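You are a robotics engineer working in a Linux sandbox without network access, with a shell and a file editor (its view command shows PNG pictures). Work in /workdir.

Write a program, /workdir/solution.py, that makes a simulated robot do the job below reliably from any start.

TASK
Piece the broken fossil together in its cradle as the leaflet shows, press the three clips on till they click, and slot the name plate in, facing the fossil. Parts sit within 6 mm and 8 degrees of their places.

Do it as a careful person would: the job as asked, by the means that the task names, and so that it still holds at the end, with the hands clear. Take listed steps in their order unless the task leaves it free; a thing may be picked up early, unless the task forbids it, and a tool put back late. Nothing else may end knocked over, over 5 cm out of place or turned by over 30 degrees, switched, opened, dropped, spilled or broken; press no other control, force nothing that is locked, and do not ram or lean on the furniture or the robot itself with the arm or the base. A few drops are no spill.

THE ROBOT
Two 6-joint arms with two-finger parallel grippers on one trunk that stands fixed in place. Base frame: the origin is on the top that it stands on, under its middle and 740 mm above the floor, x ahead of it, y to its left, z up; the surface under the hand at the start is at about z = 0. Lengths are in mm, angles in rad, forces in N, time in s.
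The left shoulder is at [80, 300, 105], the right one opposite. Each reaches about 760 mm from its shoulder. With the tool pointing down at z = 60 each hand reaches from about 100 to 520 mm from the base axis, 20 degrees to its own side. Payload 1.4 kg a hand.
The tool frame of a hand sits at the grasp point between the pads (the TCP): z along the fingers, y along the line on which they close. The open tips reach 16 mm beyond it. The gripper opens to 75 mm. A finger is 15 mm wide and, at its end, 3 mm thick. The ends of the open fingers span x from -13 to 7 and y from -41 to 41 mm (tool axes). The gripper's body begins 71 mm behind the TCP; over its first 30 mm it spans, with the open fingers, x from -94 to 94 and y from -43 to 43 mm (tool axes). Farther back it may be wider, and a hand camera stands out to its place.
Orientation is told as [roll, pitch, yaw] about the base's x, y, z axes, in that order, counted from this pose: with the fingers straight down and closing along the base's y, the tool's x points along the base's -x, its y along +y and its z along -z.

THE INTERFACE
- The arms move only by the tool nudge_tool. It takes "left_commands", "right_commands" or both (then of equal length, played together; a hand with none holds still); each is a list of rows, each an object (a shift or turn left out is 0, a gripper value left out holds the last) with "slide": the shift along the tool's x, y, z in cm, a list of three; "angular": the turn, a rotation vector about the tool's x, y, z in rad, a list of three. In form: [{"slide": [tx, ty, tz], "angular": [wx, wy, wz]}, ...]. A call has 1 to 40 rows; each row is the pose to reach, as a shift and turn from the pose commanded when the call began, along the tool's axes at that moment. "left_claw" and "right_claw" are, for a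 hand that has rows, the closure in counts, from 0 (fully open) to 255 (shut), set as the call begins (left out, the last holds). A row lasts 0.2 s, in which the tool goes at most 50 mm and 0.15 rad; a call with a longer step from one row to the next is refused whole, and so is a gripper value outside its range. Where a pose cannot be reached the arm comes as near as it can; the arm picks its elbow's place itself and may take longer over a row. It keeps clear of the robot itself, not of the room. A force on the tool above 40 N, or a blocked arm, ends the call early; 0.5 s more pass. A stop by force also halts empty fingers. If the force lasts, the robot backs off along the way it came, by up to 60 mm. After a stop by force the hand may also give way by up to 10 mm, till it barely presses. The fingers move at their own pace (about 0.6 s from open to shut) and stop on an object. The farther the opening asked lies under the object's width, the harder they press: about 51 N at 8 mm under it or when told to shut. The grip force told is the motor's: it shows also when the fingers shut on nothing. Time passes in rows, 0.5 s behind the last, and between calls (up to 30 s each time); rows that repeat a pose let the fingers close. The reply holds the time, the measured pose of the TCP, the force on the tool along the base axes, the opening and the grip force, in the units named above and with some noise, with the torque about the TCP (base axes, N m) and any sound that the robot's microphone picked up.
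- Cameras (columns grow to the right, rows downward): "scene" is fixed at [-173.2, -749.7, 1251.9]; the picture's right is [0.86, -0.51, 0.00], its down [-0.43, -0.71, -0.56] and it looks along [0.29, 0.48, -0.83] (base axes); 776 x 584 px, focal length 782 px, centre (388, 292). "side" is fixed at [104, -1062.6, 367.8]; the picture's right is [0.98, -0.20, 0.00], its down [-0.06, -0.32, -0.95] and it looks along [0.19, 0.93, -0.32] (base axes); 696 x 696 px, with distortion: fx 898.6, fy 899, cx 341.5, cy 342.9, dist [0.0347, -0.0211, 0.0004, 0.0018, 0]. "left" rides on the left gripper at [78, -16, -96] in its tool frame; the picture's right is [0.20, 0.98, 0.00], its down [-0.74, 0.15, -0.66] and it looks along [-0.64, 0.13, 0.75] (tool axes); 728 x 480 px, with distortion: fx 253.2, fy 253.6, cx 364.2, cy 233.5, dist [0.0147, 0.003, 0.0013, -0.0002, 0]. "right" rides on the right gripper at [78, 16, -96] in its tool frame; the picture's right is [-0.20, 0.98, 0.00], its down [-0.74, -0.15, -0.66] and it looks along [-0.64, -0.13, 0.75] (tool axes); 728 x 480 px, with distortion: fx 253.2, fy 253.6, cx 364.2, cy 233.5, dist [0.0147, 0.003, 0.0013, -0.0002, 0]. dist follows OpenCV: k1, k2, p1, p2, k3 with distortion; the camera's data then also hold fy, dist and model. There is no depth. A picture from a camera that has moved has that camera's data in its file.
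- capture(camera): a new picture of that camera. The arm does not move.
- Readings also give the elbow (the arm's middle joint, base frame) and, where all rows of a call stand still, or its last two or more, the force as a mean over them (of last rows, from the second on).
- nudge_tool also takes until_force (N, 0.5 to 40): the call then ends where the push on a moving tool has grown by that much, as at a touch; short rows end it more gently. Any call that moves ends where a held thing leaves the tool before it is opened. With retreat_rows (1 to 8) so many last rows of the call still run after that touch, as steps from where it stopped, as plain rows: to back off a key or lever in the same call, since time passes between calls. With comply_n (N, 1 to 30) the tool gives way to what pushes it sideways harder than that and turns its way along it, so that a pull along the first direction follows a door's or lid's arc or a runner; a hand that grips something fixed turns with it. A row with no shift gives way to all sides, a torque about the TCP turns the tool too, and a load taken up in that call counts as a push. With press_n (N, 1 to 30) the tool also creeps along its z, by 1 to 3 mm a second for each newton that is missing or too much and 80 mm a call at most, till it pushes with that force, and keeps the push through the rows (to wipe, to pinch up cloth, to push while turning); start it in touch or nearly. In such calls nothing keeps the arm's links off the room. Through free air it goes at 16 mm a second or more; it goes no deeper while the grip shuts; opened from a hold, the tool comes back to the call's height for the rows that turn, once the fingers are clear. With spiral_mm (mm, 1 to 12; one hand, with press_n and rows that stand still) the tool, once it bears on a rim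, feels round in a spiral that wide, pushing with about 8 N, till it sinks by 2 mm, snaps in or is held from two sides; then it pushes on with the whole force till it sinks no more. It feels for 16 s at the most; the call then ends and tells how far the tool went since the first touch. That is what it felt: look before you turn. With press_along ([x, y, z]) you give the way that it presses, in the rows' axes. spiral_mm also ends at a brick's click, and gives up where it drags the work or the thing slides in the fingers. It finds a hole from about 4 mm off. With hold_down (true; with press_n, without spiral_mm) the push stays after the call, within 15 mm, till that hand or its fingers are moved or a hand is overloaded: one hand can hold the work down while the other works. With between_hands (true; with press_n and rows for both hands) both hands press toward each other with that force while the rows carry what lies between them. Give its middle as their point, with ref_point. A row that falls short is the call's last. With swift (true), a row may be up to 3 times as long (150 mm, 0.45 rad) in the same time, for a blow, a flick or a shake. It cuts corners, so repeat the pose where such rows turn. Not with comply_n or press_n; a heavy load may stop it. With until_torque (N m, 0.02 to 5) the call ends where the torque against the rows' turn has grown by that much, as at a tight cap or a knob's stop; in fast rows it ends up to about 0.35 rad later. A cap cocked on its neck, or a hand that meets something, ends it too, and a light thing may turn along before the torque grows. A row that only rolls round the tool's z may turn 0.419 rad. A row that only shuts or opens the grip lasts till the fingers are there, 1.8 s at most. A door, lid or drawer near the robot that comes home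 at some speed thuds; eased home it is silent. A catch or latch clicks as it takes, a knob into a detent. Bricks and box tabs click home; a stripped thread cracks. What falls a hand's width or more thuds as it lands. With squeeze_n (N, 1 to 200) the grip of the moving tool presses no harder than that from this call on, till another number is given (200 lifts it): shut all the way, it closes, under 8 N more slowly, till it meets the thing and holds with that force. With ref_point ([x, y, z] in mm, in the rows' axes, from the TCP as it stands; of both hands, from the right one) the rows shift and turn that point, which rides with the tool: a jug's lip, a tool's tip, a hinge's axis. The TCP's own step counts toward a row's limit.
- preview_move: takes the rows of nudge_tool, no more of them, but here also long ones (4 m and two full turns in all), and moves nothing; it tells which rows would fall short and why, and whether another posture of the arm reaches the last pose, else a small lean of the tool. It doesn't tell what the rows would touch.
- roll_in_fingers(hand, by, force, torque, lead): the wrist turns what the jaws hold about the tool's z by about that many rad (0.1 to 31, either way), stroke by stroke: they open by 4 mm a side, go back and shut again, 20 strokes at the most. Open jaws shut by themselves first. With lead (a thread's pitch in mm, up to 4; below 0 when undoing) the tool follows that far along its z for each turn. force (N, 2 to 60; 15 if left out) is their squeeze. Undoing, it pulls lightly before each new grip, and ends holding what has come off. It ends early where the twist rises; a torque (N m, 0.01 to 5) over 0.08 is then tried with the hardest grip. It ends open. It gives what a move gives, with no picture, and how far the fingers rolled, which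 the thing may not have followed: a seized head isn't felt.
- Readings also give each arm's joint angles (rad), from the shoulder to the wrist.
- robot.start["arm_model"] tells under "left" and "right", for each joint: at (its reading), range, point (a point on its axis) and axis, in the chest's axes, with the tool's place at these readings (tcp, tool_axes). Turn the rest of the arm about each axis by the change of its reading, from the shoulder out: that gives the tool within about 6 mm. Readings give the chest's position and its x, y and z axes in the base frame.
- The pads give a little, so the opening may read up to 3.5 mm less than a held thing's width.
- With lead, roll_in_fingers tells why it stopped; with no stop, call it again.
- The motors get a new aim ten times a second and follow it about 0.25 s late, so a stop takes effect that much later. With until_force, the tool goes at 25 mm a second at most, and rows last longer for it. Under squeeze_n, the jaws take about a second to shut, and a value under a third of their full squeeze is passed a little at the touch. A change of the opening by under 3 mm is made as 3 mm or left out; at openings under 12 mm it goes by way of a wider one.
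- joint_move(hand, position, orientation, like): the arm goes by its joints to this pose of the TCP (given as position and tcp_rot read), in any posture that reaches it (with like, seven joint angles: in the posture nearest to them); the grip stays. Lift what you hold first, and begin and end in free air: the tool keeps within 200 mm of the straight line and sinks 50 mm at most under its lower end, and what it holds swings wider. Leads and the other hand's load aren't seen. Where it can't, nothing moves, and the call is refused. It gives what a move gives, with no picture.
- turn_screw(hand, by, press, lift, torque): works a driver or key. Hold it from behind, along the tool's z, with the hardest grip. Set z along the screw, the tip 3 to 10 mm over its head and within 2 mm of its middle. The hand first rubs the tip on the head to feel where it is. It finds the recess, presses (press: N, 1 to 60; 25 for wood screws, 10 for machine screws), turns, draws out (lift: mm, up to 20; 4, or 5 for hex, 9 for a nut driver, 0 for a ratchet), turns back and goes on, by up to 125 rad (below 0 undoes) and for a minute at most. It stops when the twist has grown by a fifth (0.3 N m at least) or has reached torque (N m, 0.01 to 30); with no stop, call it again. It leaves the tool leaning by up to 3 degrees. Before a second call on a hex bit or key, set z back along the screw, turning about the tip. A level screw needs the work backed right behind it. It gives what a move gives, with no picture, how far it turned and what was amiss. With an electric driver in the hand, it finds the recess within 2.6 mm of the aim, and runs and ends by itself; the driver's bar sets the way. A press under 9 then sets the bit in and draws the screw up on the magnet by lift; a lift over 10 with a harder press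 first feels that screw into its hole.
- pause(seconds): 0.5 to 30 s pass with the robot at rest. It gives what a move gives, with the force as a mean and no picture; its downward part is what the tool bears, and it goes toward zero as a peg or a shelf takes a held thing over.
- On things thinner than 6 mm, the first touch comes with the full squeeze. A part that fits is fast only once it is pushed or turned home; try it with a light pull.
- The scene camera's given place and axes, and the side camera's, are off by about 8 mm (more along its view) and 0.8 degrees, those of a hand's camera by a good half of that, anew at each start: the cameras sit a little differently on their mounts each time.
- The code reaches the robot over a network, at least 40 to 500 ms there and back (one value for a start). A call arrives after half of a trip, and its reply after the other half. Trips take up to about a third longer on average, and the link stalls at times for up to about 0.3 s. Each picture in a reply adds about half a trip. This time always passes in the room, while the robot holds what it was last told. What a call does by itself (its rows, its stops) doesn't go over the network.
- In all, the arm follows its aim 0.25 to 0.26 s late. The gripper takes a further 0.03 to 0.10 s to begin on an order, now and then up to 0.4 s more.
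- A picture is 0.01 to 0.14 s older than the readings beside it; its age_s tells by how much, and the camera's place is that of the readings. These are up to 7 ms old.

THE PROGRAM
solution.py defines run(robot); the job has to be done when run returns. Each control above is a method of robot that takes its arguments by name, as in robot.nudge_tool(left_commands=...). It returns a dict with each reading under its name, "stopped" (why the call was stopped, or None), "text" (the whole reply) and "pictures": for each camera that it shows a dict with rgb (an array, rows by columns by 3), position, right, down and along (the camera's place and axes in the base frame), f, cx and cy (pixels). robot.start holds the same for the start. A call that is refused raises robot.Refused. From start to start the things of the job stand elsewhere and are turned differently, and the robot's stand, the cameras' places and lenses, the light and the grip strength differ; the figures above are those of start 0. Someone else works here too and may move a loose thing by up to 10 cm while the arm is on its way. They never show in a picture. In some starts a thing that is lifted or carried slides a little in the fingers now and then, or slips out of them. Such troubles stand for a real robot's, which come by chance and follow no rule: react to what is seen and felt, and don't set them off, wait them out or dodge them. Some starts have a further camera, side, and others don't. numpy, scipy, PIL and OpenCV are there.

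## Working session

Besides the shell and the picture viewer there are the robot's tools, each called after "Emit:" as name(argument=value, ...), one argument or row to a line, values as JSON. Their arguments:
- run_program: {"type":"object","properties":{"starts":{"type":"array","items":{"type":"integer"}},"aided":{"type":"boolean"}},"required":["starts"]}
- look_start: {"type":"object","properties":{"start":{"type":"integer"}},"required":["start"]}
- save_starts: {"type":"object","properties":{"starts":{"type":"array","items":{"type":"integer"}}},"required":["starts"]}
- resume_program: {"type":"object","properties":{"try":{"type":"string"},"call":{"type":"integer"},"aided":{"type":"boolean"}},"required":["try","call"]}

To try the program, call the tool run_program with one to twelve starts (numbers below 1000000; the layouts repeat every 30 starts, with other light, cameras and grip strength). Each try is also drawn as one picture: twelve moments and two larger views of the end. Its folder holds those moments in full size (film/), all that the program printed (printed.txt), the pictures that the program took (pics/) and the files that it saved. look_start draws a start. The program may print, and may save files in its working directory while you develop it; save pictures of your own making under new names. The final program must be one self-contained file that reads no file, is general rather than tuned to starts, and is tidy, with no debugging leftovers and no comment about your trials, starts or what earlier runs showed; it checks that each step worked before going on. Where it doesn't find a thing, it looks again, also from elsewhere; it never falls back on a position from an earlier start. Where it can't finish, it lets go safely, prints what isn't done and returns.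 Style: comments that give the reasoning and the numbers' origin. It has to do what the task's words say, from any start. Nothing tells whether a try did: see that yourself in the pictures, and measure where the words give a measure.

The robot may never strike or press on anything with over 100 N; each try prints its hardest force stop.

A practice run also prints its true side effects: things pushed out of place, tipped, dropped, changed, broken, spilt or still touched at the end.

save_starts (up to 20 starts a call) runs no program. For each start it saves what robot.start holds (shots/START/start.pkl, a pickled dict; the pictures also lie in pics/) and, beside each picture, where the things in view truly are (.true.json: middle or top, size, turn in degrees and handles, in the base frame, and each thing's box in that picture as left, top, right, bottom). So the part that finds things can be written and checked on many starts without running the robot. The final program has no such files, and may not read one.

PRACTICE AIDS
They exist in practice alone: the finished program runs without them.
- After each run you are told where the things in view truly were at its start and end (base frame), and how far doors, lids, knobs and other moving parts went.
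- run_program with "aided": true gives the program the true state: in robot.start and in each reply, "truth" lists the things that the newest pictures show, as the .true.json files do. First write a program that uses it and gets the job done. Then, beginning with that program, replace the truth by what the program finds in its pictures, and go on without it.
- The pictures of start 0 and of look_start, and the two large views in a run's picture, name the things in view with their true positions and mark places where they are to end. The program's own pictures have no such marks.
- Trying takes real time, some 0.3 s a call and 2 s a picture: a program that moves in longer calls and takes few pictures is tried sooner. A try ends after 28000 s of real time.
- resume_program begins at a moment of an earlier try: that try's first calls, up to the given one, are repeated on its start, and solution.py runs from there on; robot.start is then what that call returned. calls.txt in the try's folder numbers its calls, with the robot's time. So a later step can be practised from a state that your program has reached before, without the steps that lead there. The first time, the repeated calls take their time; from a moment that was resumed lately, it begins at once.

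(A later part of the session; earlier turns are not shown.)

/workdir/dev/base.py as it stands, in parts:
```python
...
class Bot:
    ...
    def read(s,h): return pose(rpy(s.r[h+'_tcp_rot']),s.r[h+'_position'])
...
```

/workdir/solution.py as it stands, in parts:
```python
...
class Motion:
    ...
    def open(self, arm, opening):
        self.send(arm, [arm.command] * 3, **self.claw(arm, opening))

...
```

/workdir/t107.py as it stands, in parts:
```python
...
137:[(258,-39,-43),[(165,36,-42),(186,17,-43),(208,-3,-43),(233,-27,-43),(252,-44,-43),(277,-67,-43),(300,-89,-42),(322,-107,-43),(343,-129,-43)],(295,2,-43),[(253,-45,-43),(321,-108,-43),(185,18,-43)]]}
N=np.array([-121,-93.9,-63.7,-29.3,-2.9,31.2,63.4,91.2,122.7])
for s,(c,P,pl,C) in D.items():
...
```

View /workdir/runs/036_start128/film.png

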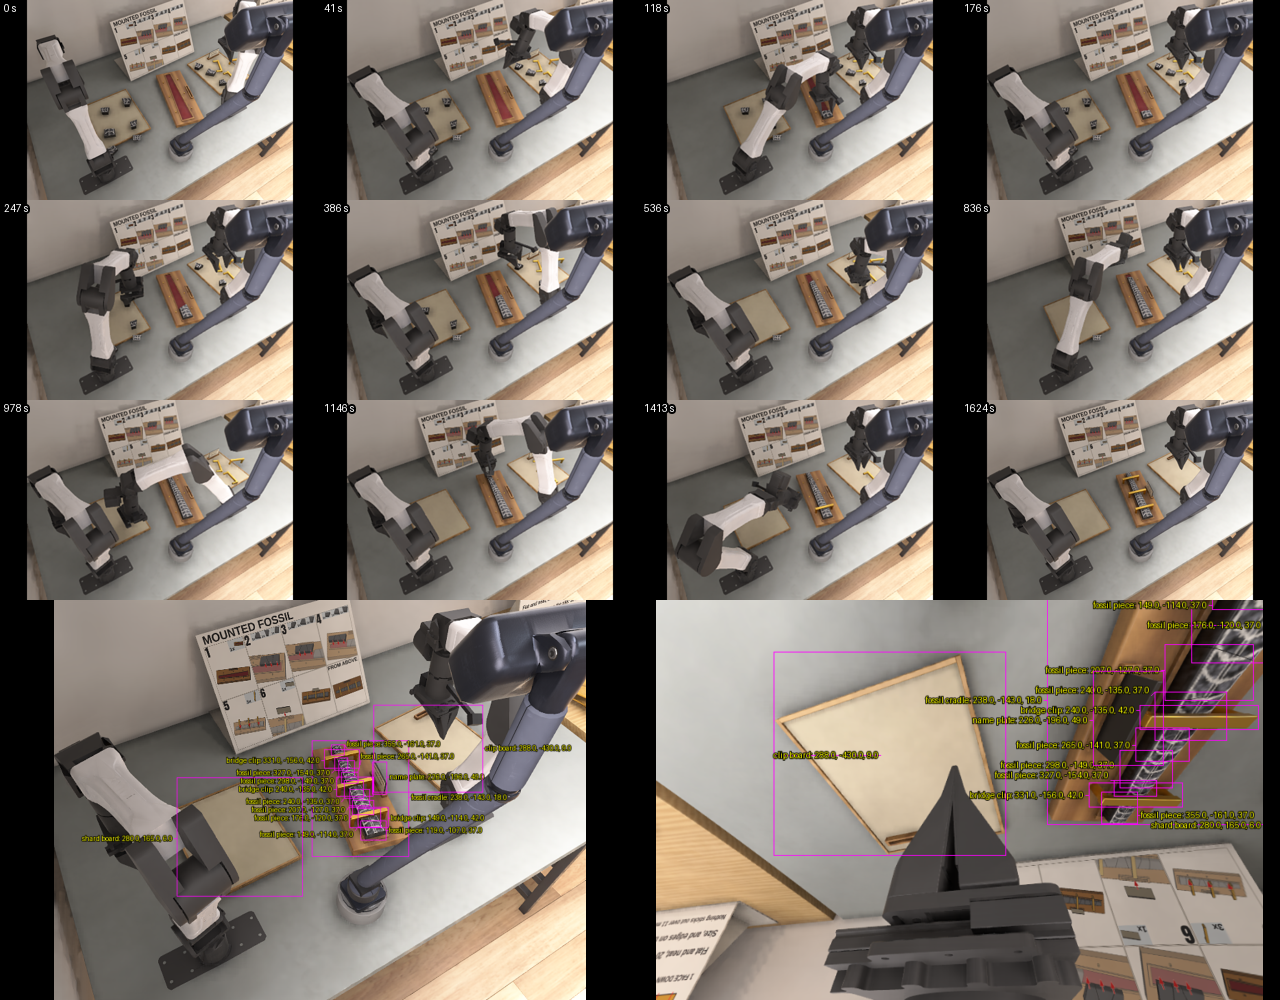

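View /workdir/runs/036_start135/film.png

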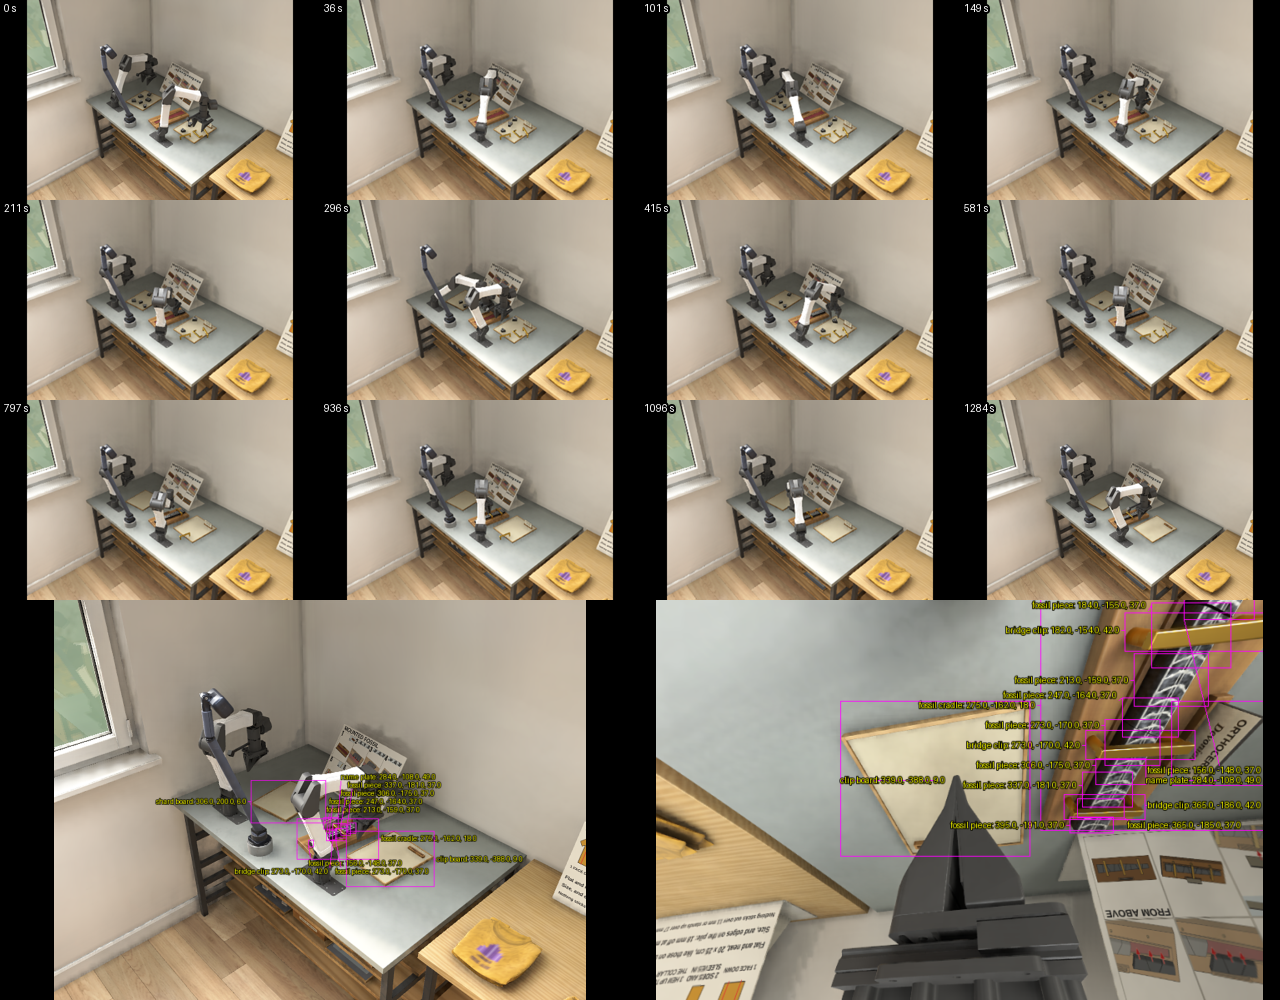

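Emit:
run_program(
  starts=[138,139,140,141,142,143,144,145,146,147,148,149],
)

```text
start 138: the program ran to its end; ended at 984 s after 450 calls; force stops 0; side effects: none; picture: runs/037_start138/film.png
truly, at the start (base frame, mm): fossil cradle middle [313.0, -67.0, 18.0], turned -174.0 degrees; fossil piece middle [309.0, 120.0, 20.0], turned -81.0 degrees; fossil piece middle [513.0, -558.0, 11.0], turned 23.0 degrees; fossil piece middle [395.0, 220.0, 20.0], turned -58.0 degrees; fossil piece middle [242.0, 149.0, 20.0], turned 147.0 degrees; fossil piece middle [381.0, -380.0, 20.0], turned -69.0 degrees; fossil piece middle [221.0, 213.0, 20.0], turned -36.0 degrees; fossil piece middle [390.0, 118.0, 20.0], turned -87.0 degrees; fossil piece middle [299.0, -384.0, 20.0], turned -63.0 degrees; fossil piece middle [314.0, 224.0, 20.0], turned -107.0 degrees; name plate middle [400.0, -486.0, 32.0], turned -87.0 degrees; bridge clip middle [198.0, -441.0, 15.0], turned 179.0 degrees; bridge clip middle [216.0, -385.0, 15.0], turned -7.0 degrees; bridge clip middle [339.0, -554.0, 21.0], turned -39.0 degrees; clip board middle [303.0, -441.0, 9.0], turned -87.0 degrees; shard board middle [311.0, 173.0, 6.0], turned -93.0 degrees
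truly, at the end (base frame, mm): fossil cradle middle [313.0, -67.0, 18.0], turned -174.0 degrees; fossil piece middle [430.0, -48.0, 37.0], turned -174.0 degrees; fossil piece middle [403.0, -49.0, 37.0], turned -174.0 degrees; fossil piece middle [373.0, -53.0, 37.0], turned -174.0 degrees; fossil piece middle [338.0, -57.0, 37.0], turned -174.0 degrees; fossil piece middle [312.0, -58.0, 37.0], turned -174.0 degrees; fossil piece middle [279.0, -62.0, 37.0], turned -174.0 degrees; fossil piece middle [248.0, -66.0, 37.0], turned -174.0 degrees; fossil piece middle [220.0, -68.0, 37.0], turned -174.0 degrees; fossil piece middle [189.0, -72.0, 37.0], turned -174.0 degrees; name plate middle [319.0, -121.0, 49.0], turned -174.0 degrees; bridge clip middle [312.0, -59.0, 42.0], turned 6.0 degrees; bridge clip middle [404.0, -49.0, 42.0], turned -174.0 degrees; bridge clip middle [219.0, -69.0, 42.0], turned -174.0 degrees; clip board middle [303.0, -441.0, 9.0], turned -87.0 degrees; shard board middle [311.0, 173.0, 6.0], turned -93.0 degrees
Trying again: no room for the fingers at the clip 3.
Trying again: no room for the fingers at the clip 3.
Trying again: no room for the fingers at the clip 3.
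The fossil is mounted.

start 139: the program ran to its end; ended at 861 s after 423 calls; force stops 0; side effects: none; picture: runs/037_start139/film.png
truly, at the start (base frame, mm): fossil cradle middle [285.0, -98.0, 18.0], turned -13.0 degrees; fossil piece middle [339.0, 111.0, 20.0], turned -76.0 degrees; fossil piece middle [230.0, -420.0, 20.0], turned 135.0 degrees; fossil piece middle [401.0, 238.0, 20.0], turned 66.0 degrees; fossil piece middle [236.0, 82.0, 20.0], turned -125.0 degrees; fossil piece middle [412.0, -406.0, 20.0], turned -120.0 degrees; fossil piece middle [253.0, 210.0, 20.0], turned -126.0 degrees; fossil piece middle [420.0, 115.0, 20.0], turned -82.0 degrees; fossil piece middle [300.0, -471.0, 20.0], turned 161.0 degrees; fossil piece middle [335.0, 214.0, 20.0], turned -102.0 degrees; name plate middle [425.0, -485.0, 32.0], turned -90.0 degrees; bridge clip middle [208.0, -496.0, 21.0], turned -137.0 degrees; bridge clip middle [363.0, -504.0, 15.0], turned -103.0 degrees; bridge clip middle [195.0, -300.0, 6.0], turned 93.0 degrees; clip board middle [330.0, -435.0, 9.0], turned -90.0 degrees; shard board middle [337.0, 163.0, 6.0], turned -88.0 degrees
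truly, at the end (base frame, mm): fossil cradle middle [285.0, -98.0, 18.0], turned -13.0 degrees; fossil piece middle [166.0, -79.0, 37.0], turned -13.0 degrees; fossil piece middle [194.0, -85.0, 37.0], turned -14.0 degrees; fossil piece middle [224.0, -93.0, 37.0], turned -13.0 degrees; fossil piece middle [257.0, -100.0, 37.0], turned -13.0 degrees; fossil piece middle [282.0, -106.0, 37.0], turned -13.0 degrees; fossil piece middle [315.0, -113.0, 37.0], turned -13.0 degrees; fossil piece middle [345.0, -122.0, 37.0], turned -13.0 degrees; fossil piece middle [372.0, -126.0, 37.0], turned -13.0 degrees; fossil piece middle [403.0, -133.0, 37.0], turned -14.0 degrees; name plate middle [297.0, -44.0, 49.0], turned -13.0 degrees; bridge clip middle [283.0, -106.0, 42.0], turned -13.0 degrees; bridge clip middle [374.0, -127.0, 42.0], turned 167.0 degrees; bridge clip middle [192.0, -85.0, 42.0], turned 167.0 degrees; clip board middle [330.0, -435.0, 9.0], turned -90.0 degrees; shard board middle [337.0, 163.0, 6.0], turned -88.0 degrees
The fossil is mounted.

start 140: the program ran to its end; ended at 1018 s after 508 calls; force stops 0; side effects: none; picture: runs/037_start140/film.png
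truly, at the start (base frame, mm): fossil cradle middle [294.0, -103.0, 18.0], turned -154.0 degrees; fossil piece middle [317.0, 119.0, 20.0], turned 83.0 degrees; fossil piece middle [233.0, -382.0, 20.0], turned 32.0 degrees; fossil piece middle [433.0, 193.0, 20.0], turned 9.0 degrees; fossil piece middle [243.0, 125.0, 20.0], turned -10.0 degrees; fossil piece middle [411.0, -378.0, 20.0], turned -72.0 degrees; fossil piece middle [278.0, 209.0, 20.0], turned -100.0 degrees; fossil piece middle [410.0, 109.0, 20.0], turned -84.0 degrees; fossil piece middle [292.0, -373.0, 20.0], turned 10.0 degrees; fossil piece middle [358.0, 201.0, 20.0], turned 150.0 degrees; name plate middle [425.0, -485.0, 32.0], turned -90.0 degrees; bridge clip middle [204.0, -511.0, 21.0], turned 85.0 degrees; bridge clip middle [288.0, -462.0, 15.0], turned 173.0 degrees; bridge clip middle [357.0, -473.0, 15.0], turned 88.0 degrees; clip board middle [330.0, -435.0, 9.0], turned -90.0 degrees; shard board middle [328.0, 159.0, 6.0], turned -90.0 degrees
truly, at the end (base frame, mm): fossil cradle middle [294.0, -103.0, 18.0], turned -154.0 degrees; fossil piece middle [398.0, -45.0, 37.0], turned -154.0 degrees; fossil piece middle [372.0, -57.0, 37.0], turned -156.0 degrees; fossil piece middle [346.0, -71.0, 37.0], turned -154.0 degrees; fossil piece middle [314.0, -85.0, 37.0], turned -155.0 degrees; fossil piece middle [291.0, -95.0, 37.0], turned -154.0 degrees; fossil piece middle [261.0, -111.0, 37.0], turned -154.0 degrees; fossil piece middle [232.0, -125.0, 37.0], turned -154.0 degrees; fossil piece middle [207.0, -136.0, 37.0], turned -154.0 degrees; fossil piece middle [180.0, -150.0, 37.0], turned -154.0 degrees; name plate middle [319.0, -153.0, 49.0], turned -154.0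 degrees; bridge clip middle [207.0, -137.0, 42.0], turned 26.0 degrees; bridge clip middle [375.0, -56.0, 42.0], turned 26.0 degrees; bridge clip middle [291.0, -96.0, 42.0], turned 26.0 degrees; clip board middle [330.0, -435.0, 9.0], turned -90.0 degrees; shard board middle [327.0, 159.0, 6.0], turned -90.0 degrees
Trying again: the piece 6 from the wide end slipped out.
Trying again: the piece 8 from the wide end slipped out.
The fossil is mounted.

start 141: the program ran to its end; ended at 1448 s after 726 calls; force stops 0; side effects: none; picture: runs/037_start141/film.png
truly, at the start (base frame, mm): fossil cradle middle [291.0, -224.0, 18.0], turned -177.0 degrees; fossil piece middle [325.0, 115.0, 20.0], turned -85.0 degrees; fossil piece middle [261.0, -376.0, 20.0], turned -110.0 degrees; fossil piece middle [400.0, 223.0, 20.0], turned 173.0 degrees; fossil piece middle [243.0, 125.0, 20.0], turned -105.0 degrees; fossil piece middle [435.0, -353.0, 21.0], turned -105.0 degrees; fossil piece middle [244.0, 241.0, 20.0], turned -53.0 degrees; fossil piece middle [404.0, 81.0, 20.0], turned 18.0 degrees; fossil piece middle [316.0, -361.0, 20.0], turned -90.0 degrees; fossil piece middle [337.0, 218.0, 20.0], turned -111.0 degrees; name plate middle [438.0, -482.0, 32.0], turned -90.0 degrees; bridge clip middle [264.0, -464.0, 15.0], turned 124.0 degrees; bridge clip middle [339.0, -537.0, 21.0], turned -24.0 degrees; bridge clip middle [405.0, -481.0, 15.0], turned 155.0 degrees; shard board middle [331.0, 167.0, 6.0], turned -97.0 degrees; clip board middle [343.0, -432.0, 9.0], turned -90.0 degrees
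truly, at the end (base frame, mm): fossil cradle middle [291.0, -224.0, 18.0], turned -177.0 degrees; fossil piece middle [410.0, -210.0, 37.0], turned -177.0 degrees; fossil piece middle [382.0, -210.0, 37.0], turned -177.0 degrees; fossil piece middle [352.0, -213.0, 37.0], turned -177.0 degrees; fossil piece middle [317.0, -215.0, 37.0], turned -178.0 degrees; fossil piece middle [291.0, -215.0, 37.0], turned -177.0 degrees; fossil piece middle [257.0, -218.0, 37.0], turned -177.0 degrees; fossil piece middle [225.0, -218.0, 37.0], turned -177.0 degrees; fossil piece middle [198.0, -221.0, 37.0], turned -177.0 degrees; fossil piece middle [167.0, -222.0, 37.0], turned -177.0 degrees; name plate middle [295.0, -279.0, 49.0], turned -177.0 degrees; bridge clip middle [291.0, -216.0, 42.0], turned 3.0 degrees; bridge clip middle [198.0, -221.0, 42.0], turned -177.0 degrees; bridge clip middle [384.0, -211.0, 42.0], turned 3.0 degrees; clip board middle [343.0, -432.0, 9.0], turned -90.0 degrees; shard board middle [331.0, 167.0, 6.0], turned -97.0 degrees
Trying again: the piece 1 from the wide end is not where it was.
Trying again: no room for the fingers at the clip 2.
Trying again: the clip 2 slipped out.
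Trying again: the name plate does not go in.
The fossil is mounted.

start 142: the program ran to its end; ended at 859 s after 473 calls; force stops 0; side effects: none; picture: runs/037_start142/film.png
truly, at the start (base frame, mm): fossil cradle middle [315.0, 30.0, 18.0], turned 179.0 degrees; fossil piece middle [411.0, 379.0, 11.0], turned 33.0 degrees; fossil piece middle [233.0, -280.0, 20.0], turned -102.0 degrees; fossil piece middle [263.0, 289.0, 20.0], turned 128.0 degrees; fossil piece middle [318.0, 171.0, 20.0], turned 120.0 degrees; fossil piece middle [361.0, -280.0, 20.0], turned -126.0 degrees; fossil piece middle [208.0, 377.0, 11.0], turned -1.0 degrees; fossil piece middle [441.0, 209.0, 20.0], turned 74.0 degrees; fossil piece middle [296.0, -286.0, 20.0], turned -3.0 degrees; fossil piece middle [420.0, 285.0, 20.0], turned 27.0 degrees; name plate middle [423.0, -360.0, 32.0], turned -82.0 degrees; bridge clip middle [347.0, -369.0, 15.0], turned 172.0 degrees; bridge clip middle [300.0, -379.0, 15.0], turned -5.0 degrees; bridge clip middle [458.0, -362.0, 21.0], turned 172.0 degrees; shard board middle [346.0, 230.0, 6.0], turned -90.0 degrees; clip board middle [322.0, -324.0, 9.0], turned -82.0 degrees
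truly, at the end (base frame, mm): fossil cradle middle [315.0, 30.0, 18.0], turned 179.0 degrees; fossil piece middle [434.0, 37.0, 37.0], turned 179.0 degrees; fossil piece middle [405.0, 37.0, 37.0], turned 179.0 degrees; fossil piece middle [375.0, 37.0, 37.0], turned 178.0 degrees; fossil piece middle [341.0, 37.0, 37.0], turned 179.0 degrees; fossil piece middle [315.0, 38.0, 37.0], turned 179.0 degrees; fossil piece middle [280.0, 38.0, 37.0], turned 179.0 degrees; fossil piece middle [249.0, 40.0, 37.0], turned 179.0 degrees; fossil piece middle [222.0, 39.0, 37.0], turned 179.0 degrees; fossil piece middle [191.0, 39.0, 37.0], turned 179.0 degrees; name plate middle [315.0, -25.0, 49.0], turned 179.0 degrees; bridge clip middle [315.0, 38.0, 42.0], turned -1.0 degrees; bridge clip middle [222.0, 39.0, 42.0], turned 179.0 degrees; bridge clip middle [408.0, 37.0, 42.0], turned -1.0 degrees; clip board middle [322.0, -324.0, 9.0], turned -82.0 degrees; shard board middle [346.0, 230.0, 6.0], turned -90.0 degrees
The fossil is mounted.

start 143: the program ran to its end; ended at 1264 s after 542 calls; force stops 0; side effects: none; picture: runs/037_start143/film.png
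truly, at the start (base frame, mm): fossil cradle middle [279.0, -108.0, 18.0], turned 29.0 degrees; fossil piece middle [296.0, 146.0, 20.0], turned -169.0 degrees; fossil piece middle [243.0, -400.0, 20.0], turned 133.0 degrees; fossil piece middle [395.0, 228.0, 20.0], turned 50.0 degrees; fossil piece middle [227.0, 128.0, 20.0], turned 61.0 degrees; fossil piece middle [429.0, -361.0, 20.0], turned 71.0 degrees; fossil piece middle [218.0, 205.0, 20.0], turned -125.0 degrees; fossil piece middle [404.0, 136.0, 20.0], turned -168.0 degrees; fossil piece middle [371.0, -467.0, 20.0], turned 100.0 degrees; fossil piece middle [300.0, 211.0, 20.0], turned -101.0 degrees; name plate middle [425.0, -485.0, 32.0], turned -90.0 degrees; bridge clip middle [182.0, -420.0, 6.0], turned 0.0 degrees; bridge clip middle [293.0, -481.0, 25.0], turned 180.0 degrees; bridge clip middle [169.0, -588.0, 6.0], turned 49.0 degrees; clip board middle [330.0, -435.0, 9.0], turned -90.0 degrees; shard board middle [303.0, 160.0, 6.0], turned -87.0 degrees
truly, at the end (base frame, mm): fossil cradle middle [279.0, -108.0, 18.0], turned 29.0 degrees; fossil piece middle [177.0, -173.0, 37.0], turned 29.0 degrees; fossil piece middle [202.0, -160.0, 37.0], turned 28.0 degrees; fossil piece middle [229.0, -146.0, 37.0], turned 29.0 degrees; fossil piece middle [258.0, -128.0, 37.0], turned 29.0 degrees; fossil piece middle [282.0, -116.0, 37.0], turned 28.0 degrees; fossil piece middle [312.0, -99.0, 37.0], turned 29.0 degrees; fossil piece middle [341.0, -83.0, 37.0], turned 29.0 degrees; fossil piece middle [364.0, -69.0, 37.0], turned 29.0 degrees; fossil piece middle [391.0, -55.0, 37.0], turned 29.0 degrees; name plate middle [252.0, -60.0, 49.0], turned 29.0 degrees; bridge clip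 middle [202.0, -160.0, 42.0], turned -151.0 degrees; bridge clip middle [283.0, -115.0, 42.0], turned 29.0 degrees; bridge clip middle [364.0, -70.0, 42.0], turned 29.0 degrees; clip board middle [330.0, -435.0, 9.0], turned -90.0 degrees; shard board middle [303.0, 160.0, 6.0], turned -87.0 degrees
Trying again: the piece 5 from the wide end is not under the fingers.
Trying again: the piece 5 from the wide end is not where it was.
Trying again: the piece 7 from the wide end slipped out.
The fossil is mounted.

start 144: the program ran to its end; ended at 890 s after 470 calls; force stops 0; side effects: none; picture: runs/037_start144/film.png
truly, at the start (base frame, mm): fossil cradle middle [305.0, -125.0, 18.0], turned -53.0 degrees; fossil piece middle [325.0, 109.0, 20.0], turned -9.0 degrees; fossil piece middle [482.0, -560.0, 11.0], turned 147.0 degrees; fossil piece middle [358.0, 266.0, 20.0], turned -179.0 degrees; fossil piece middle [217.0, 143.0, 20.0], turned 83.0 degrees; fossil piece middle [411.0, -378.0, 20.0], turned -72.0 degrees; fossil piece middle [401.0, 193.0, 20.0], turned 64.0 degrees; fossil piece middle [397.0, 109.0, 20.0], turned 140.0 degrees; fossil piece middle [288.0, -423.0, 20.0], turned -169.0 degrees; fossil piece middle [319.0, 168.0, 20.0], turned -75.0 degrees; name plate middle [425.0, -485.0, 32.0], turned -90.0 degrees; bridge clip middle [345.0, -587.0, 6.0], turned -68.0 degrees; bridge clip middle [228.0, -349.0, 21.0], turned 107.0 degrees; bridge clip middle [343.0, -416.0, 15.0], turned 2.0 degrees; clip board middle [330.0, -435.0, 9.0], turned -90.0 degrees; shard board middle [321.0, 177.0, 6.0], turned -85.0 degrees
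truly, at the end (base frame, mm): fossil cradle middle [305.0, -125.0, 18.0], turned -53.0 degrees; fossil piece middle [226.0, -34.0, 37.0], turned -53.0 degrees; fossil piece middle [244.0, -58.0, 37.0], turned -52.0 degrees; fossil piece middle [262.0, -82.0, 37.0], turned -52.0 degrees; fossil piece middle [283.0, -108.0, 37.0], turned -52.0 degrees; fossil piece middle [298.0, -129.0, 37.0], turned -53.0 degrees; fossil piece middle [318.0, -156.0, 37.0], turned -53.0 degrees; fossil piece middle [339.0, -182.0, 37.0], turned -52.0 degrees; fossil piece middle [356.0, -204.0, 37.0], turned -53.0 degrees; fossil piece middle [374.0, -229.0, 37.0], turned -53.0 degrees; name plate middle [349.0, -92.0, 49.0], turned -52.0 degrees; bridge clip middle [355.0, -204.0, 42.0], turned -52.0 degrees; bridge clip middle [299.0, -130.0, 42.0], turned 127.0 degrees; bridge clip middle [243.0, -56.0, 42.0], turned 127.0 degrees; clip board middle [330.0, -435.0, 9.0], turned -90.0 degrees; shard board middle [321.0, 177.0, 6.0], turned -85.0 degrees
Trying again: the clip 2 is not where it was.
The fossil is mounted.

start 145: the program ran to its end; ended at 754 s after 419 calls; force stops 0; side effects: none; picture: runs/037_start145/film.png
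truly, at the start (base frame, mm): fossil cradle middle [314.0, -63.0, 18.0], turned -173.0 degrees; fossil piece middle [323.0, 114.0, 20.0], turned -72.0 degrees; fossil piece middle [233.0, -410.0, 20.0], turned 175.0 degrees; fossil piece middle [392.0, 226.0, 20.0], turned -49.0 degrees; fossil piece middle [215.0, 138.0, 20.0], turned 99.0 degrees; fossil piece middle [419.0, -398.0, 20.0], turned -73.0 degrees; fossil piece middle [230.0, 207.0, 20.0], turned -122.0 degrees; fossil piece middle [417.0, 139.0, 20.0], turned 128.0 degrees; fossil piece middle [305.0, -466.0, 20.0], turned 93.0 degrees; fossil piece middle [324.0, 229.0, 20.0], turned 163.0 degrees; name plate middle [430.0, -505.0, 32.0], turned -91.0 degrees; bridge clip middle [202.0, -458.0, 21.0], turned -84.0 degrees; bridge clip middle [306.0, -534.0, 15.0], turned 90.0 degrees; bridge clip middle [313.0, -341.0, 21.0], turned 2.0 degrees; clip board middle [336.0, -453.0, 9.0], turned -91.0 degrees; shard board middle [317.0, 167.0, 6.0], turned -84.0 degrees
truly, at the end (base frame, mm): fossil cradle middle [314.0, -63.0, 18.0], turned -173.0 degrees; fossil piece middle [431.0, -41.0, 37.0], turned -173.0 degrees; fossil piece middle [404.0, -43.0, 37.0], turned -173.0 degrees; fossil piece middle [373.0, -48.0, 37.0], turned -173.0 degrees; fossil piece middle [340.0, -52.0, 37.0], turned -173.0 degrees; fossil piece middle [314.0, -54.0, 37.0], turned -173.0 degrees; fossil piece middle [278.0, -60.0, 37.0], turned -173.0 degrees; fossil piece middle [247.0, -62.0, 37.0], turned -173.0 degrees; fossil piece middle [221.0, -67.0, 37.0], turned -173.0 degrees; fossil piece middle [190.0, -70.0, 37.0], turned -173.0 degrees; name plate middle [321.0, -118.0, 49.0], turned -173.0 degrees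; bridge clip middle [313.0, -55.0, 42.0], turned 7.0 degrees; bridge clip middle [221.0, -66.0, 42.0], turned 7.0 degrees; bridge clip middle [405.0, -44.0, 42.0], turned -173.0 degrees; clip board middle [336.0, -453.0, 9.0], turned -91.0 degrees; shard board middle [317.0, 167.0, 6.0], turned -84.0 degrees
The fossil is mounted.

start 146: the program ran to its end; ended at 754 s after 392 calls; force stops 0; side effects: none; picture: runs/037_start146/film.png
truly, at the start (base frame, mm): fossil cradle middle [287.0, -22.0, 18.0], turned 91.0 degrees; fossil piece middle [317.0, 183.0, 20.0], turned -139.0 degrees; fossil piece middle [257.0, -251.0, 20.0], turned 125.0 degrees; fossil piece middle [407.0, 289.0, 20.0], turned -136.0 degrees; fossil piece middle [256.0, 198.0, 20.0], turned 124.0 degrees; fossil piece middle [412.0, -274.0, 20.0], turned -74.0 degrees; fossil piece middle [248.0, 314.0, 20.0], turned -128.0 degrees; fossil piece middle [403.0, 199.0, 20.0], turned 151.0 degrees; fossil piece middle [330.0, -271.0, 20.0], turned -68.0 degrees; fossil piece middle [320.0, 332.0, 20.0], turned -5.0 degrees; name plate middle [423.0, -381.0, 32.0], turned -92.0 degrees; bridge clip middle [232.0, -417.0, 21.0], turned 10.0 degrees; bridge clip middle [291.0, -373.0, 25.0], turned 178.0 degrees; bridge clip middle [348.0, -409.0, 15.0], turned -86.0 degrees; shard board middle [330.0, 265.0, 6.0], turned -90.0 degrees; clip board middle [329.0, -328.0, 9.0], turned -92.0 degrees
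truly, at the end (base frame, mm): fossil cradle middle [287.0, -22.0, 18.0], turned 91.0 degrees; fossil piece middle [297.0, -142.0, 37.0], turned 91.0 degrees; fossil piece middle [297.0, -114.0, 37.0], turned 90.0 degrees; fossil piece middle [296.0, -83.0, 37.0], turned 92.0 degrees; fossil piece middle [295.0, -48.0, 37.0], turned 92.0 degrees; fossil piece middle [296.0, -22.0, 37.0], turned 92.0 degrees; fossil piece middle [295.0, 12.0, 37.0], turned 91.0 degrees; fossil piece middle [295.0, 44.0, 37.0], turned 91.0 degrees; fossil piece middle [293.0, 71.0, 37.0], turned 91.0 degrees; fossil piece middle [292.0, 102.0, 37.0], turned 91.0 degrees; name plate middle [232.0, -24.0, 49.0], turned 91.0 degrees; bridge clip middle [293.0, 71.0, 42.0], turned 91.0 degrees; bridge clip middle [295.0, -22.0, 42.0], turned -89.0 degrees; bridge clip middle [297.0, -115.0, 42.0], turned -89.0 degrees; clip board middle [329.0, -328.0, 9.0], turned -92.0 degrees; shard board middle [330.0, 265.0, 6.0], turned -90.0 degrees
Trying again: the piece 6 from the wide end is not under the fingers.
Trying again: the piece 6 from the wide end is not where it was.
The fossil is mounted.

start 147: the program ran to its end; ended at 815 s after 430 calls; force stops 0; side effects: none; picture: runs/037_start147/film.png
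truly, at the start (base frame, mm): fossil cradle middle [338.0, -185.0, 18.0], turned -90.0 degrees; fossil piece middle [330.0, 29.0, 20.0], turned -5.0 degrees; fossil piece middle [393.0, -543.0, 20.0], turned 78.0 degrees; fossil piece middle [472.0, 246.0, 11.0], turned 70.0 degrees; fossil piece middle [248.0, 62.0, 20.0], turned -98.0 degrees; fossil piece middle [246.0, -453.0, 20.0], turned 5.0 degrees; fossil piece middle [281.0, 195.0, 20.0], turned -137.0 degrees; fossil piece middle [420.0, 50.0, 20.0], turned 76.0 degrees; fossil piece middle [318.0, -566.0, 20.0], turned -105.0 degrees; fossil piece middle [433.0, 163.0, 21.0], turned -151.0 degrees; name plate middle [425.0, -535.0, 32.0], turned -90.0 degrees; bridge clip middle [453.0, -365.0, 16.0], turned -91.0 degrees; bridge clip middle [360.0, -490.0, 15.0], turned 101.0 degrees; bridge clip middle [195.0, -591.0, 6.0], turned -149.0 degrees; clip board middle [330.0, -485.0, 9.0], turned -90.0 degrees; shard board middle [330.0, 115.0, 6.0], turned -90.0 degrees
truly, at the end (base frame, mm): fossil cradle middle [338.0, -185.0, 18.0], turned -90.0 degrees; fossil piece middle [330.0, -66.0, 37.0], turned -90.0 degrees; fossil piece middle [330.0, -94.0, 37.0], turned -90.0 degrees; fossil piece middle [331.0, -124.0, 37.0], turned -90.0 degrees; fossil piece middle [330.0, -158.0, 37.0], turned -90.0 degrees; fossil piece middle [329.0, -184.0, 37.0], turned -90.0 degrees; fossil piece middle [330.0, -219.0, 37.0], turned -89.0 degrees; fossil piece middle [329.0, -250.0, 37.0], turned -90.0 degrees; fossil piece middle [330.0, -278.0, 37.0], turned -90.0 degrees; fossil piece middle [330.0, -308.0, 37.0], turned -90.0 degrees; name plate middle [393.0, -184.0, 49.0], turned -90.0 degrees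; bridge clip middle [330.0, -92.0, 42.0], turned -90.0 degrees; bridge clip middle [330.0, -185.0, 42.0], turned 90.0 degrees; bridge clip middle [330.0, -278.0, 42.0], turned 90.0 degrees; clip board middle [330.0, -485.0, 9.0], turned -90.0 degrees; shard board middle [330.0, 115.0, 6.0], turned -90.0 degrees
The fossil is mounted.

start 148: the program ran to its end; ended at 916 s after 464 calls; force stops 0; side effects: none; picture: runs/037_start148/film.png
truly, at the start (base frame, mm): fossil cradle middle [277.0, 20.0, 18.0], turned 170.0 degrees; fossil piece middle [316.0, 323.0, 20.0], turned -71.0 degrees; fossil piece middle [290.0, -268.0, 20.0], turned 21.0 degrees; fossil piece middle [384.0, 436.0, 20.0], turned -48.0 degrees; fossil piece middle [253.0, 349.0, 20.0], turned 44.0 degrees; fossil piece middle [388.0, -165.0, 20.0], turned 179.0 degrees; fossil piece middle [221.0, 415.0, 20.0], turned -121.0 degrees; fossil piece middle [403.0, 357.0, 20.0], turned 123.0 degrees; fossil piece middle [308.0, -190.0, 20.0], turned 57.0 degrees; fossil piece middle [311.0, 410.0, 20.0], turned -60.0 degrees; name plate middle [425.0, -285.0, 32.0], turned -90.0 degrees; bridge clip middle [202.0, -256.0, 21.0], turned -85.0 degrees; bridge clip middle [196.0, -146.0, 6.0], turned 156.0 degrees; bridge clip middle [373.0, -296.0, 15.0], turned -139.0 degrees; clip board middle [330.0, -235.0, 9.0], turned -90.0 degrees; shard board middle [309.0, 375.0, 6.0], turned -83.0 degrees
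truly, at the end (base frame, mm): fossil cradle middle [276.0, 20.0, 18.0], turned 170.0 degrees; fossil piece middle [395.0, 7.0, 37.0], turned 169.0 degrees; fossil piece middle [368.0, 12.0, 37.0], turned 170.0 degrees; fossil piece middle [338.0, 17.0, 37.0], turned 172.0 degrees; fossil piece middle [304.0, 23.0, 37.0], turned 170.0 degrees; fossil piece middle [278.0, 29.0, 37.0], turned 169.0 degrees; fossil piece middle [244.0, 33.0, 37.0], turned 170.0 degrees; fossil piece middle [213.0, 41.0, 37.0], turned 170.0 degrees; fossil piece middle [186.0, 44.0, 37.0], turned 170.0 degrees; fossil piece middle [156.0, 51.0, 37.0], turned 170.0 degrees; name plate middle [267.0, -34.0, 49.0], turned 170.0 degrees; bridge clip middle [278.0, 28.0, 42.0], turned 169.0 degrees; bridge clip middle [369.0, 11.0, 42.0], turned 170.0 degrees; bridge clip middle [186.0, 45.0, 42.0], turned -11.0 degrees; shard board middle [309.0, 375.0, 6.0], turned -83.0 degrees; clip board middle [330.0, -235.0, 9.0], turned -90.0 degrees
Trying again: the piece 3 from the wide end slipped out.
Trying again: the piece 4 from the wide end slipped out.
The fossil is mounted.

start 149: the program ran to its end; ended at 1105 s after 512 calls; force stops 0; side effects: none; picture: runs/037_start149/film.png
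truly, at the start (base frame, mm): fossil cradle middle [338.0, -35.0, 18.0], turned -90.0 degrees; fossil piece middle [341.0, 177.0, 20.0], turned 77.0 degrees; fossil piece middle [236.0, -297.0, 20.0], turned 178.0 degrees; fossil piece middle [429.0, 311.0, 20.0], turned -55.0 degrees; fossil piece middle [265.0, 207.0, 20.0], turned -98.0 degrees; fossil piece middle [407.0, -275.0, 20.0], turned -73.0 degrees; fossil piece middle [251.0, 300.0, 20.0], turned -149.0 degrees; fossil piece middle [429.0, 209.0, 20.0], turned -84.0 degrees; fossil piece middle [307.0, -291.0, 20.0], turned -9.0 degrees; fossil piece middle [347.0, 311.0, 20.0], turned -104.0 degrees; name plate middle [418.0, -382.0, 32.0], turned -91.0 degrees; bridge clip middle [224.0, -252.0, 21.0], turned 82.0 degrees; bridge clip middle [356.0, -427.0, 21.0], turned -20.0 degrees; bridge clip middle [115.0, -461.0, 6.0], turned -92.0 degrees; shard board middle [347.0, 260.0, 6.0], turned -90.0 degrees; clip board middle [325.0, -330.0, 9.0], turned -91.0 degrees
truly, at the end (base frame, mm): fossil cradle middle [338.0, -35.0, 18.0], turned -90.0 degrees; fossil piece middle [330.0, 85.0, 37.0], turned -90.0 degrees; fossil piece middle [329.0, 56.0, 37.0], turned -90.0 degrees; fossil piece middle [330.0, 26.0, 37.0], turned -90.0 degrees; fossil piece middle [331.0, -9.0, 37.0], turned -90.0 degrees; fossil piece middle [330.0, -35.0, 37.0], turned -91.0 degrees; fossil piece middle [331.0, -69.0, 37.0], turned -90.0 degrees; fossil piece middle [330.0, -100.0, 37.0], turned -90.0 degrees; fossil piece middle [331.0, -128.0, 37.0], turned -90.0 degrees; fossil piece middle [330.0, -159.0, 37.0], turned -90.0 degrees; name plate middle [393.0, -34.0, 49.0], turned -90.0 degrees; bridge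 clip middle [330.0, 58.0, 42.0], turned -90.0 degrees; bridge clip middle [330.0, -35.0, 42.0], turned -90.0 degrees; bridge clip middle [330.0, -128.0, 42.0], turned -90.0 degrees; clip board middle [325.0, -330.0, 9.0], turned -91.0 degrees; shard board middle [347.0, 260.0, 6.0], turned -90.0 degrees
Trying again: the piece 2 from the wide end is not under the fingers.
Trying again: the piece 2 from the wide end is not where it was.
Trying again: the piece 4 from the wide end has climbed the rim.
Trying again: the clip 2 is not where it was.
Trying again: the clip 2 is not where it was.
Trying again: the clip 2 is not where it was.
The fossil is mounted.
```

```bash
cd /workdir && python - <<'E'
s=open('t107.py').read()
head,tail=s[:s.index('D={')],s[s.index('N=np.array'):]
D='''D={
138:[(313,-67,-174),[(430,-48,-174),(403,-49,-174),(373,-53,-174),(338,-57,-174),(312,-58,-174),(279,-62,-174),(248,-66,-174),(220,-68,-174),(189,-72,-174)],(319,-121,-174),[(312,-59,6),(404,-49,-174),(219,-69,-174)]],
139:[(285,-98,-13),[(166,-79,-13),(194,-85,-14),(224,-93,-13),(257,-100,-13),(282,-106,-13),(315,-113,-13),(345,-122,-13),(372,-126,-13),(403,-133,-14)],(297,-44,-13),[(283,-106,-13),(374,-127,167),(192,-85,167)]],
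140:[(294,-103,-154),[(398,-45,-154),(372,-57,-156),(346,-71,-154),(314,-85,-155),(291,-95,-154),(261,-111,-154),(232,-125,-154),(207,-136,-154),(180,-150,-154)],(319,-153,-154),[(207,-137,26),(375,-56,26),(291,-96,26)]],
141:[(291,-224,-177),[(410,-210,-177),(382,-210,-177),(352,-213,-177),(317,-215,-178),(291,-215,-177),(257,-218,-177),(225,-218,-177),(198,-221,-177),(167,-222,-177)],(295,-279,-177),[(291,-216,3),(198,-221,-177),(384,-211,3)]],
142:[(315,30,179),[(434,37,179),(405,37,179),(375,37,178),(341,37,179),(315,38,179),(280,38,179),(249,40,179),(222,39,179),(191,39,179)],(315,-25,179),[(315,38,-1),(222,39,179),(408,37,-1)]],
143:[(279,-108,29),[(177,-173,29),(202,-160,28),(229,-146,29),(258,-128,29),(282,-116,28),(312,-99,29),(341,-83,29),(364,-69,29),(391,-55,29)],(252,-60,29),[(202,-160,-151),(283,-115,29),(364,-70,29)]],
144:[(305,-125,-53),[(226,-34,-53),(244,-58,-52),(262,-82,-52),(283,-108,-52),(298,-129,-53),(318,-156,-53),(339,-182,-52),(356,-204,-53),(374,-229,-53)],(349,-92,-52),[(355,-204,-52),(299,-130,127),(243,-56,127)]],
145:[(314,-63,-173),[(431,-41,-173),(404,-43,-173),(373,-48,-173),(340,-52,-173),(314,-54,-173),(278,-60,-173),(247,-62,-173),(221,-67,-173),(190,-70,-173)],(321,-118,-173),[(313,-55,7),(221,-66,7),(405,-44,-173)]],
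146:[(287,-22,91),[(297,-142,91),(297,-114,90),(296,-83,92),(295,-48,92),(296,-22,92),(295,12,91),(295,44,91),(293,71,91),(292,102,91)],(232,-24,91),[(293,71,91),(295,-22,-89),(297,-115,-89)]],
147:[(338,-185,-90),[(330,-66,-90),(330,-94,-90),(331,-124,-90),(330,-158,-90),(329,-184,-90),(330,-219,-89),(329,-250,-90),(330,-278,-90),(330,-308,-90)],(393,-184,-90),[(330,-92,-90),(330,-185,90),(330,-278,90)]],
148:[(276,20,170),[(395,7,169),(368,12,170),(338,17,172),(304,23,170),(278,29,169),(244,33,170),(213,41,170),(186,44,170),(156,51,170)],(267,-34,170),[(278,28,169),(369,11,170),(186,45,-11)]],
149:[(338,-35,-90),[(330,85,-90),(329,56,-90),(330,26,-90),(331,-9,-90),(330,-35,-91),(331,-69,-90),(330,-100,-90),(331,-128,-90),(330,-159,-90)],(393,-34,-90),[(330,58,-90),(330,-35,-90),(330,-128,-90)]]}
'''
open('t108.py','w').write(head+D+tail)
E
python t108.py; md5sum solution.py runs/037_start149/solution.py; echo; grep -c "slipped out" runs/03[67]_*/printed.txt | grep -v ':0'; echo; grep -c "Trying again" runs/03[67]_*/printed.txt | grep -vc ':0'; ls runs/037_start141/film | tail -4
```

```text
138 pieces max 3.5 mm  clips max 0.7  plate 0.7  worst turn 0 deg
139 pieces max 3.3 mm  clips max 0.6  plate 0.6  worst turn 1 deg
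140 pieces max 3.7 mm  clips max 1.3  plate 1.1  worst turn 2 deg
141 pieces max 2.9 mm  clips max 0.6  plate 1.1  worst turn 1 deg
142 pieces max 4.1 mm  clips max 0.6  plate 1.0  worst turn 1 deg
143 pieces max 3.0 mm  clips max 0.5  plate 0.4  worst turn 1 deg
144 pieces max 3.7 mm  clips max 0.6  plate 0.1  worst turn 1 deg
145 pieces max 4.2 mm  clips max 0.5  plate 0.5  worst turn 0 deg
146 pieces max 3.2 mm  clips max 0.4  plate 1.0  worst turn 1 deg
147 pieces max 2.9 mm  clips max 0.0  plate 1.0  worst turn 1 deg
148 pieces max 2.9 mm  clips max 1.0  plate 0.6  worst turn 2 deg
149 pieces max 3.4 mm  clips max 0.0  plate 1.0  worst turn 1 deg
89e7137932b94252b3c5024f3c440c97  solution.py
89e7137932b94252b3c5024f3c440c97  runs/037_start149/solution.py

runs/037_start140/printed.txt:2
runs/037_start141/printed.txt:1
runs/037_start143/printed.txt:1
runs/037_start148/printed.txt:2

16
08_889s.png
09_1042s.png
10_1283s.png
11_1448s.png
```

View /workdir/runs/037_start141/film.png

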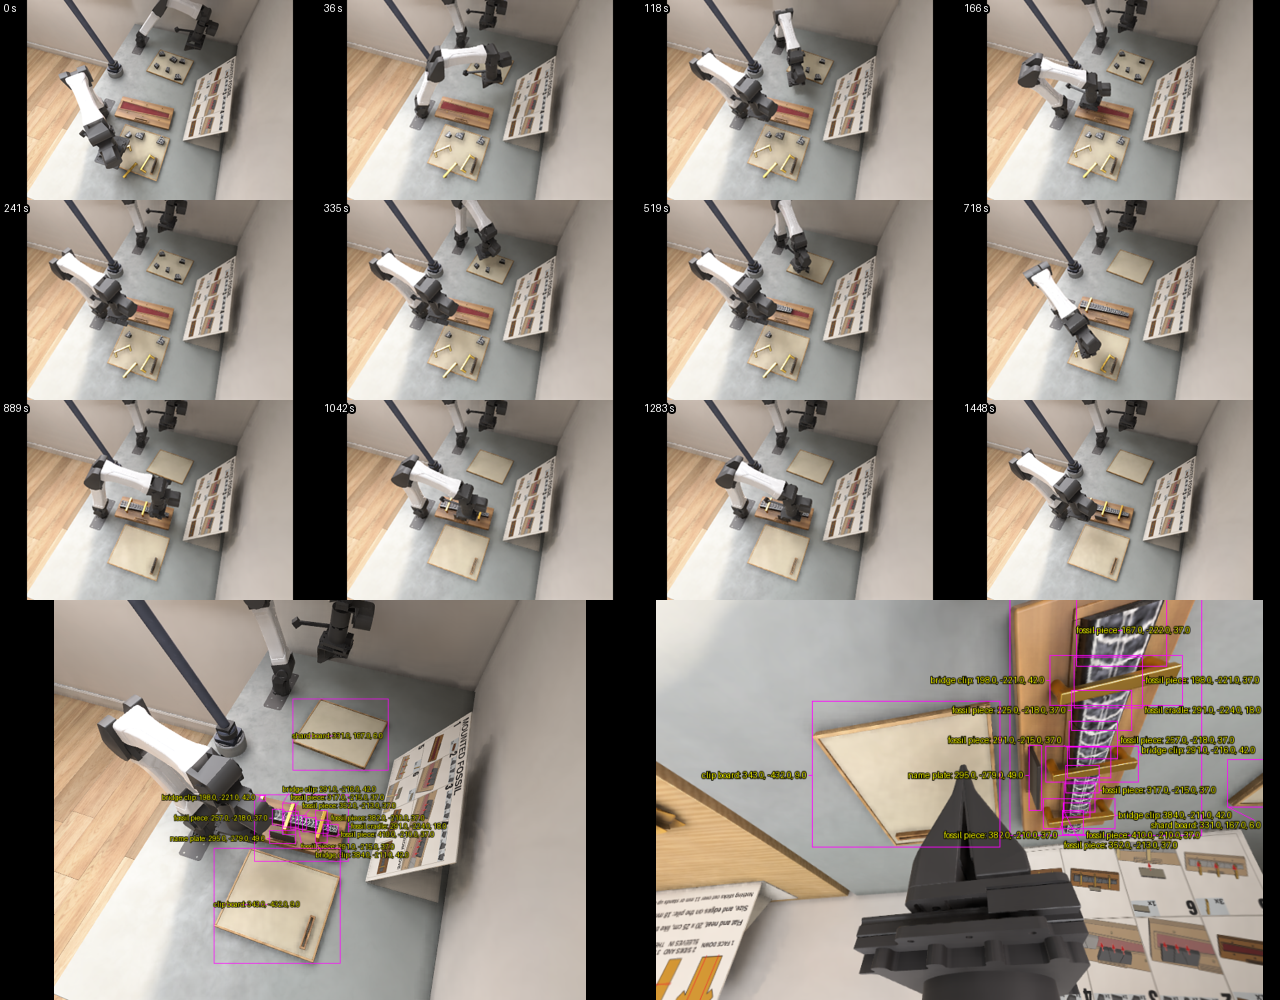

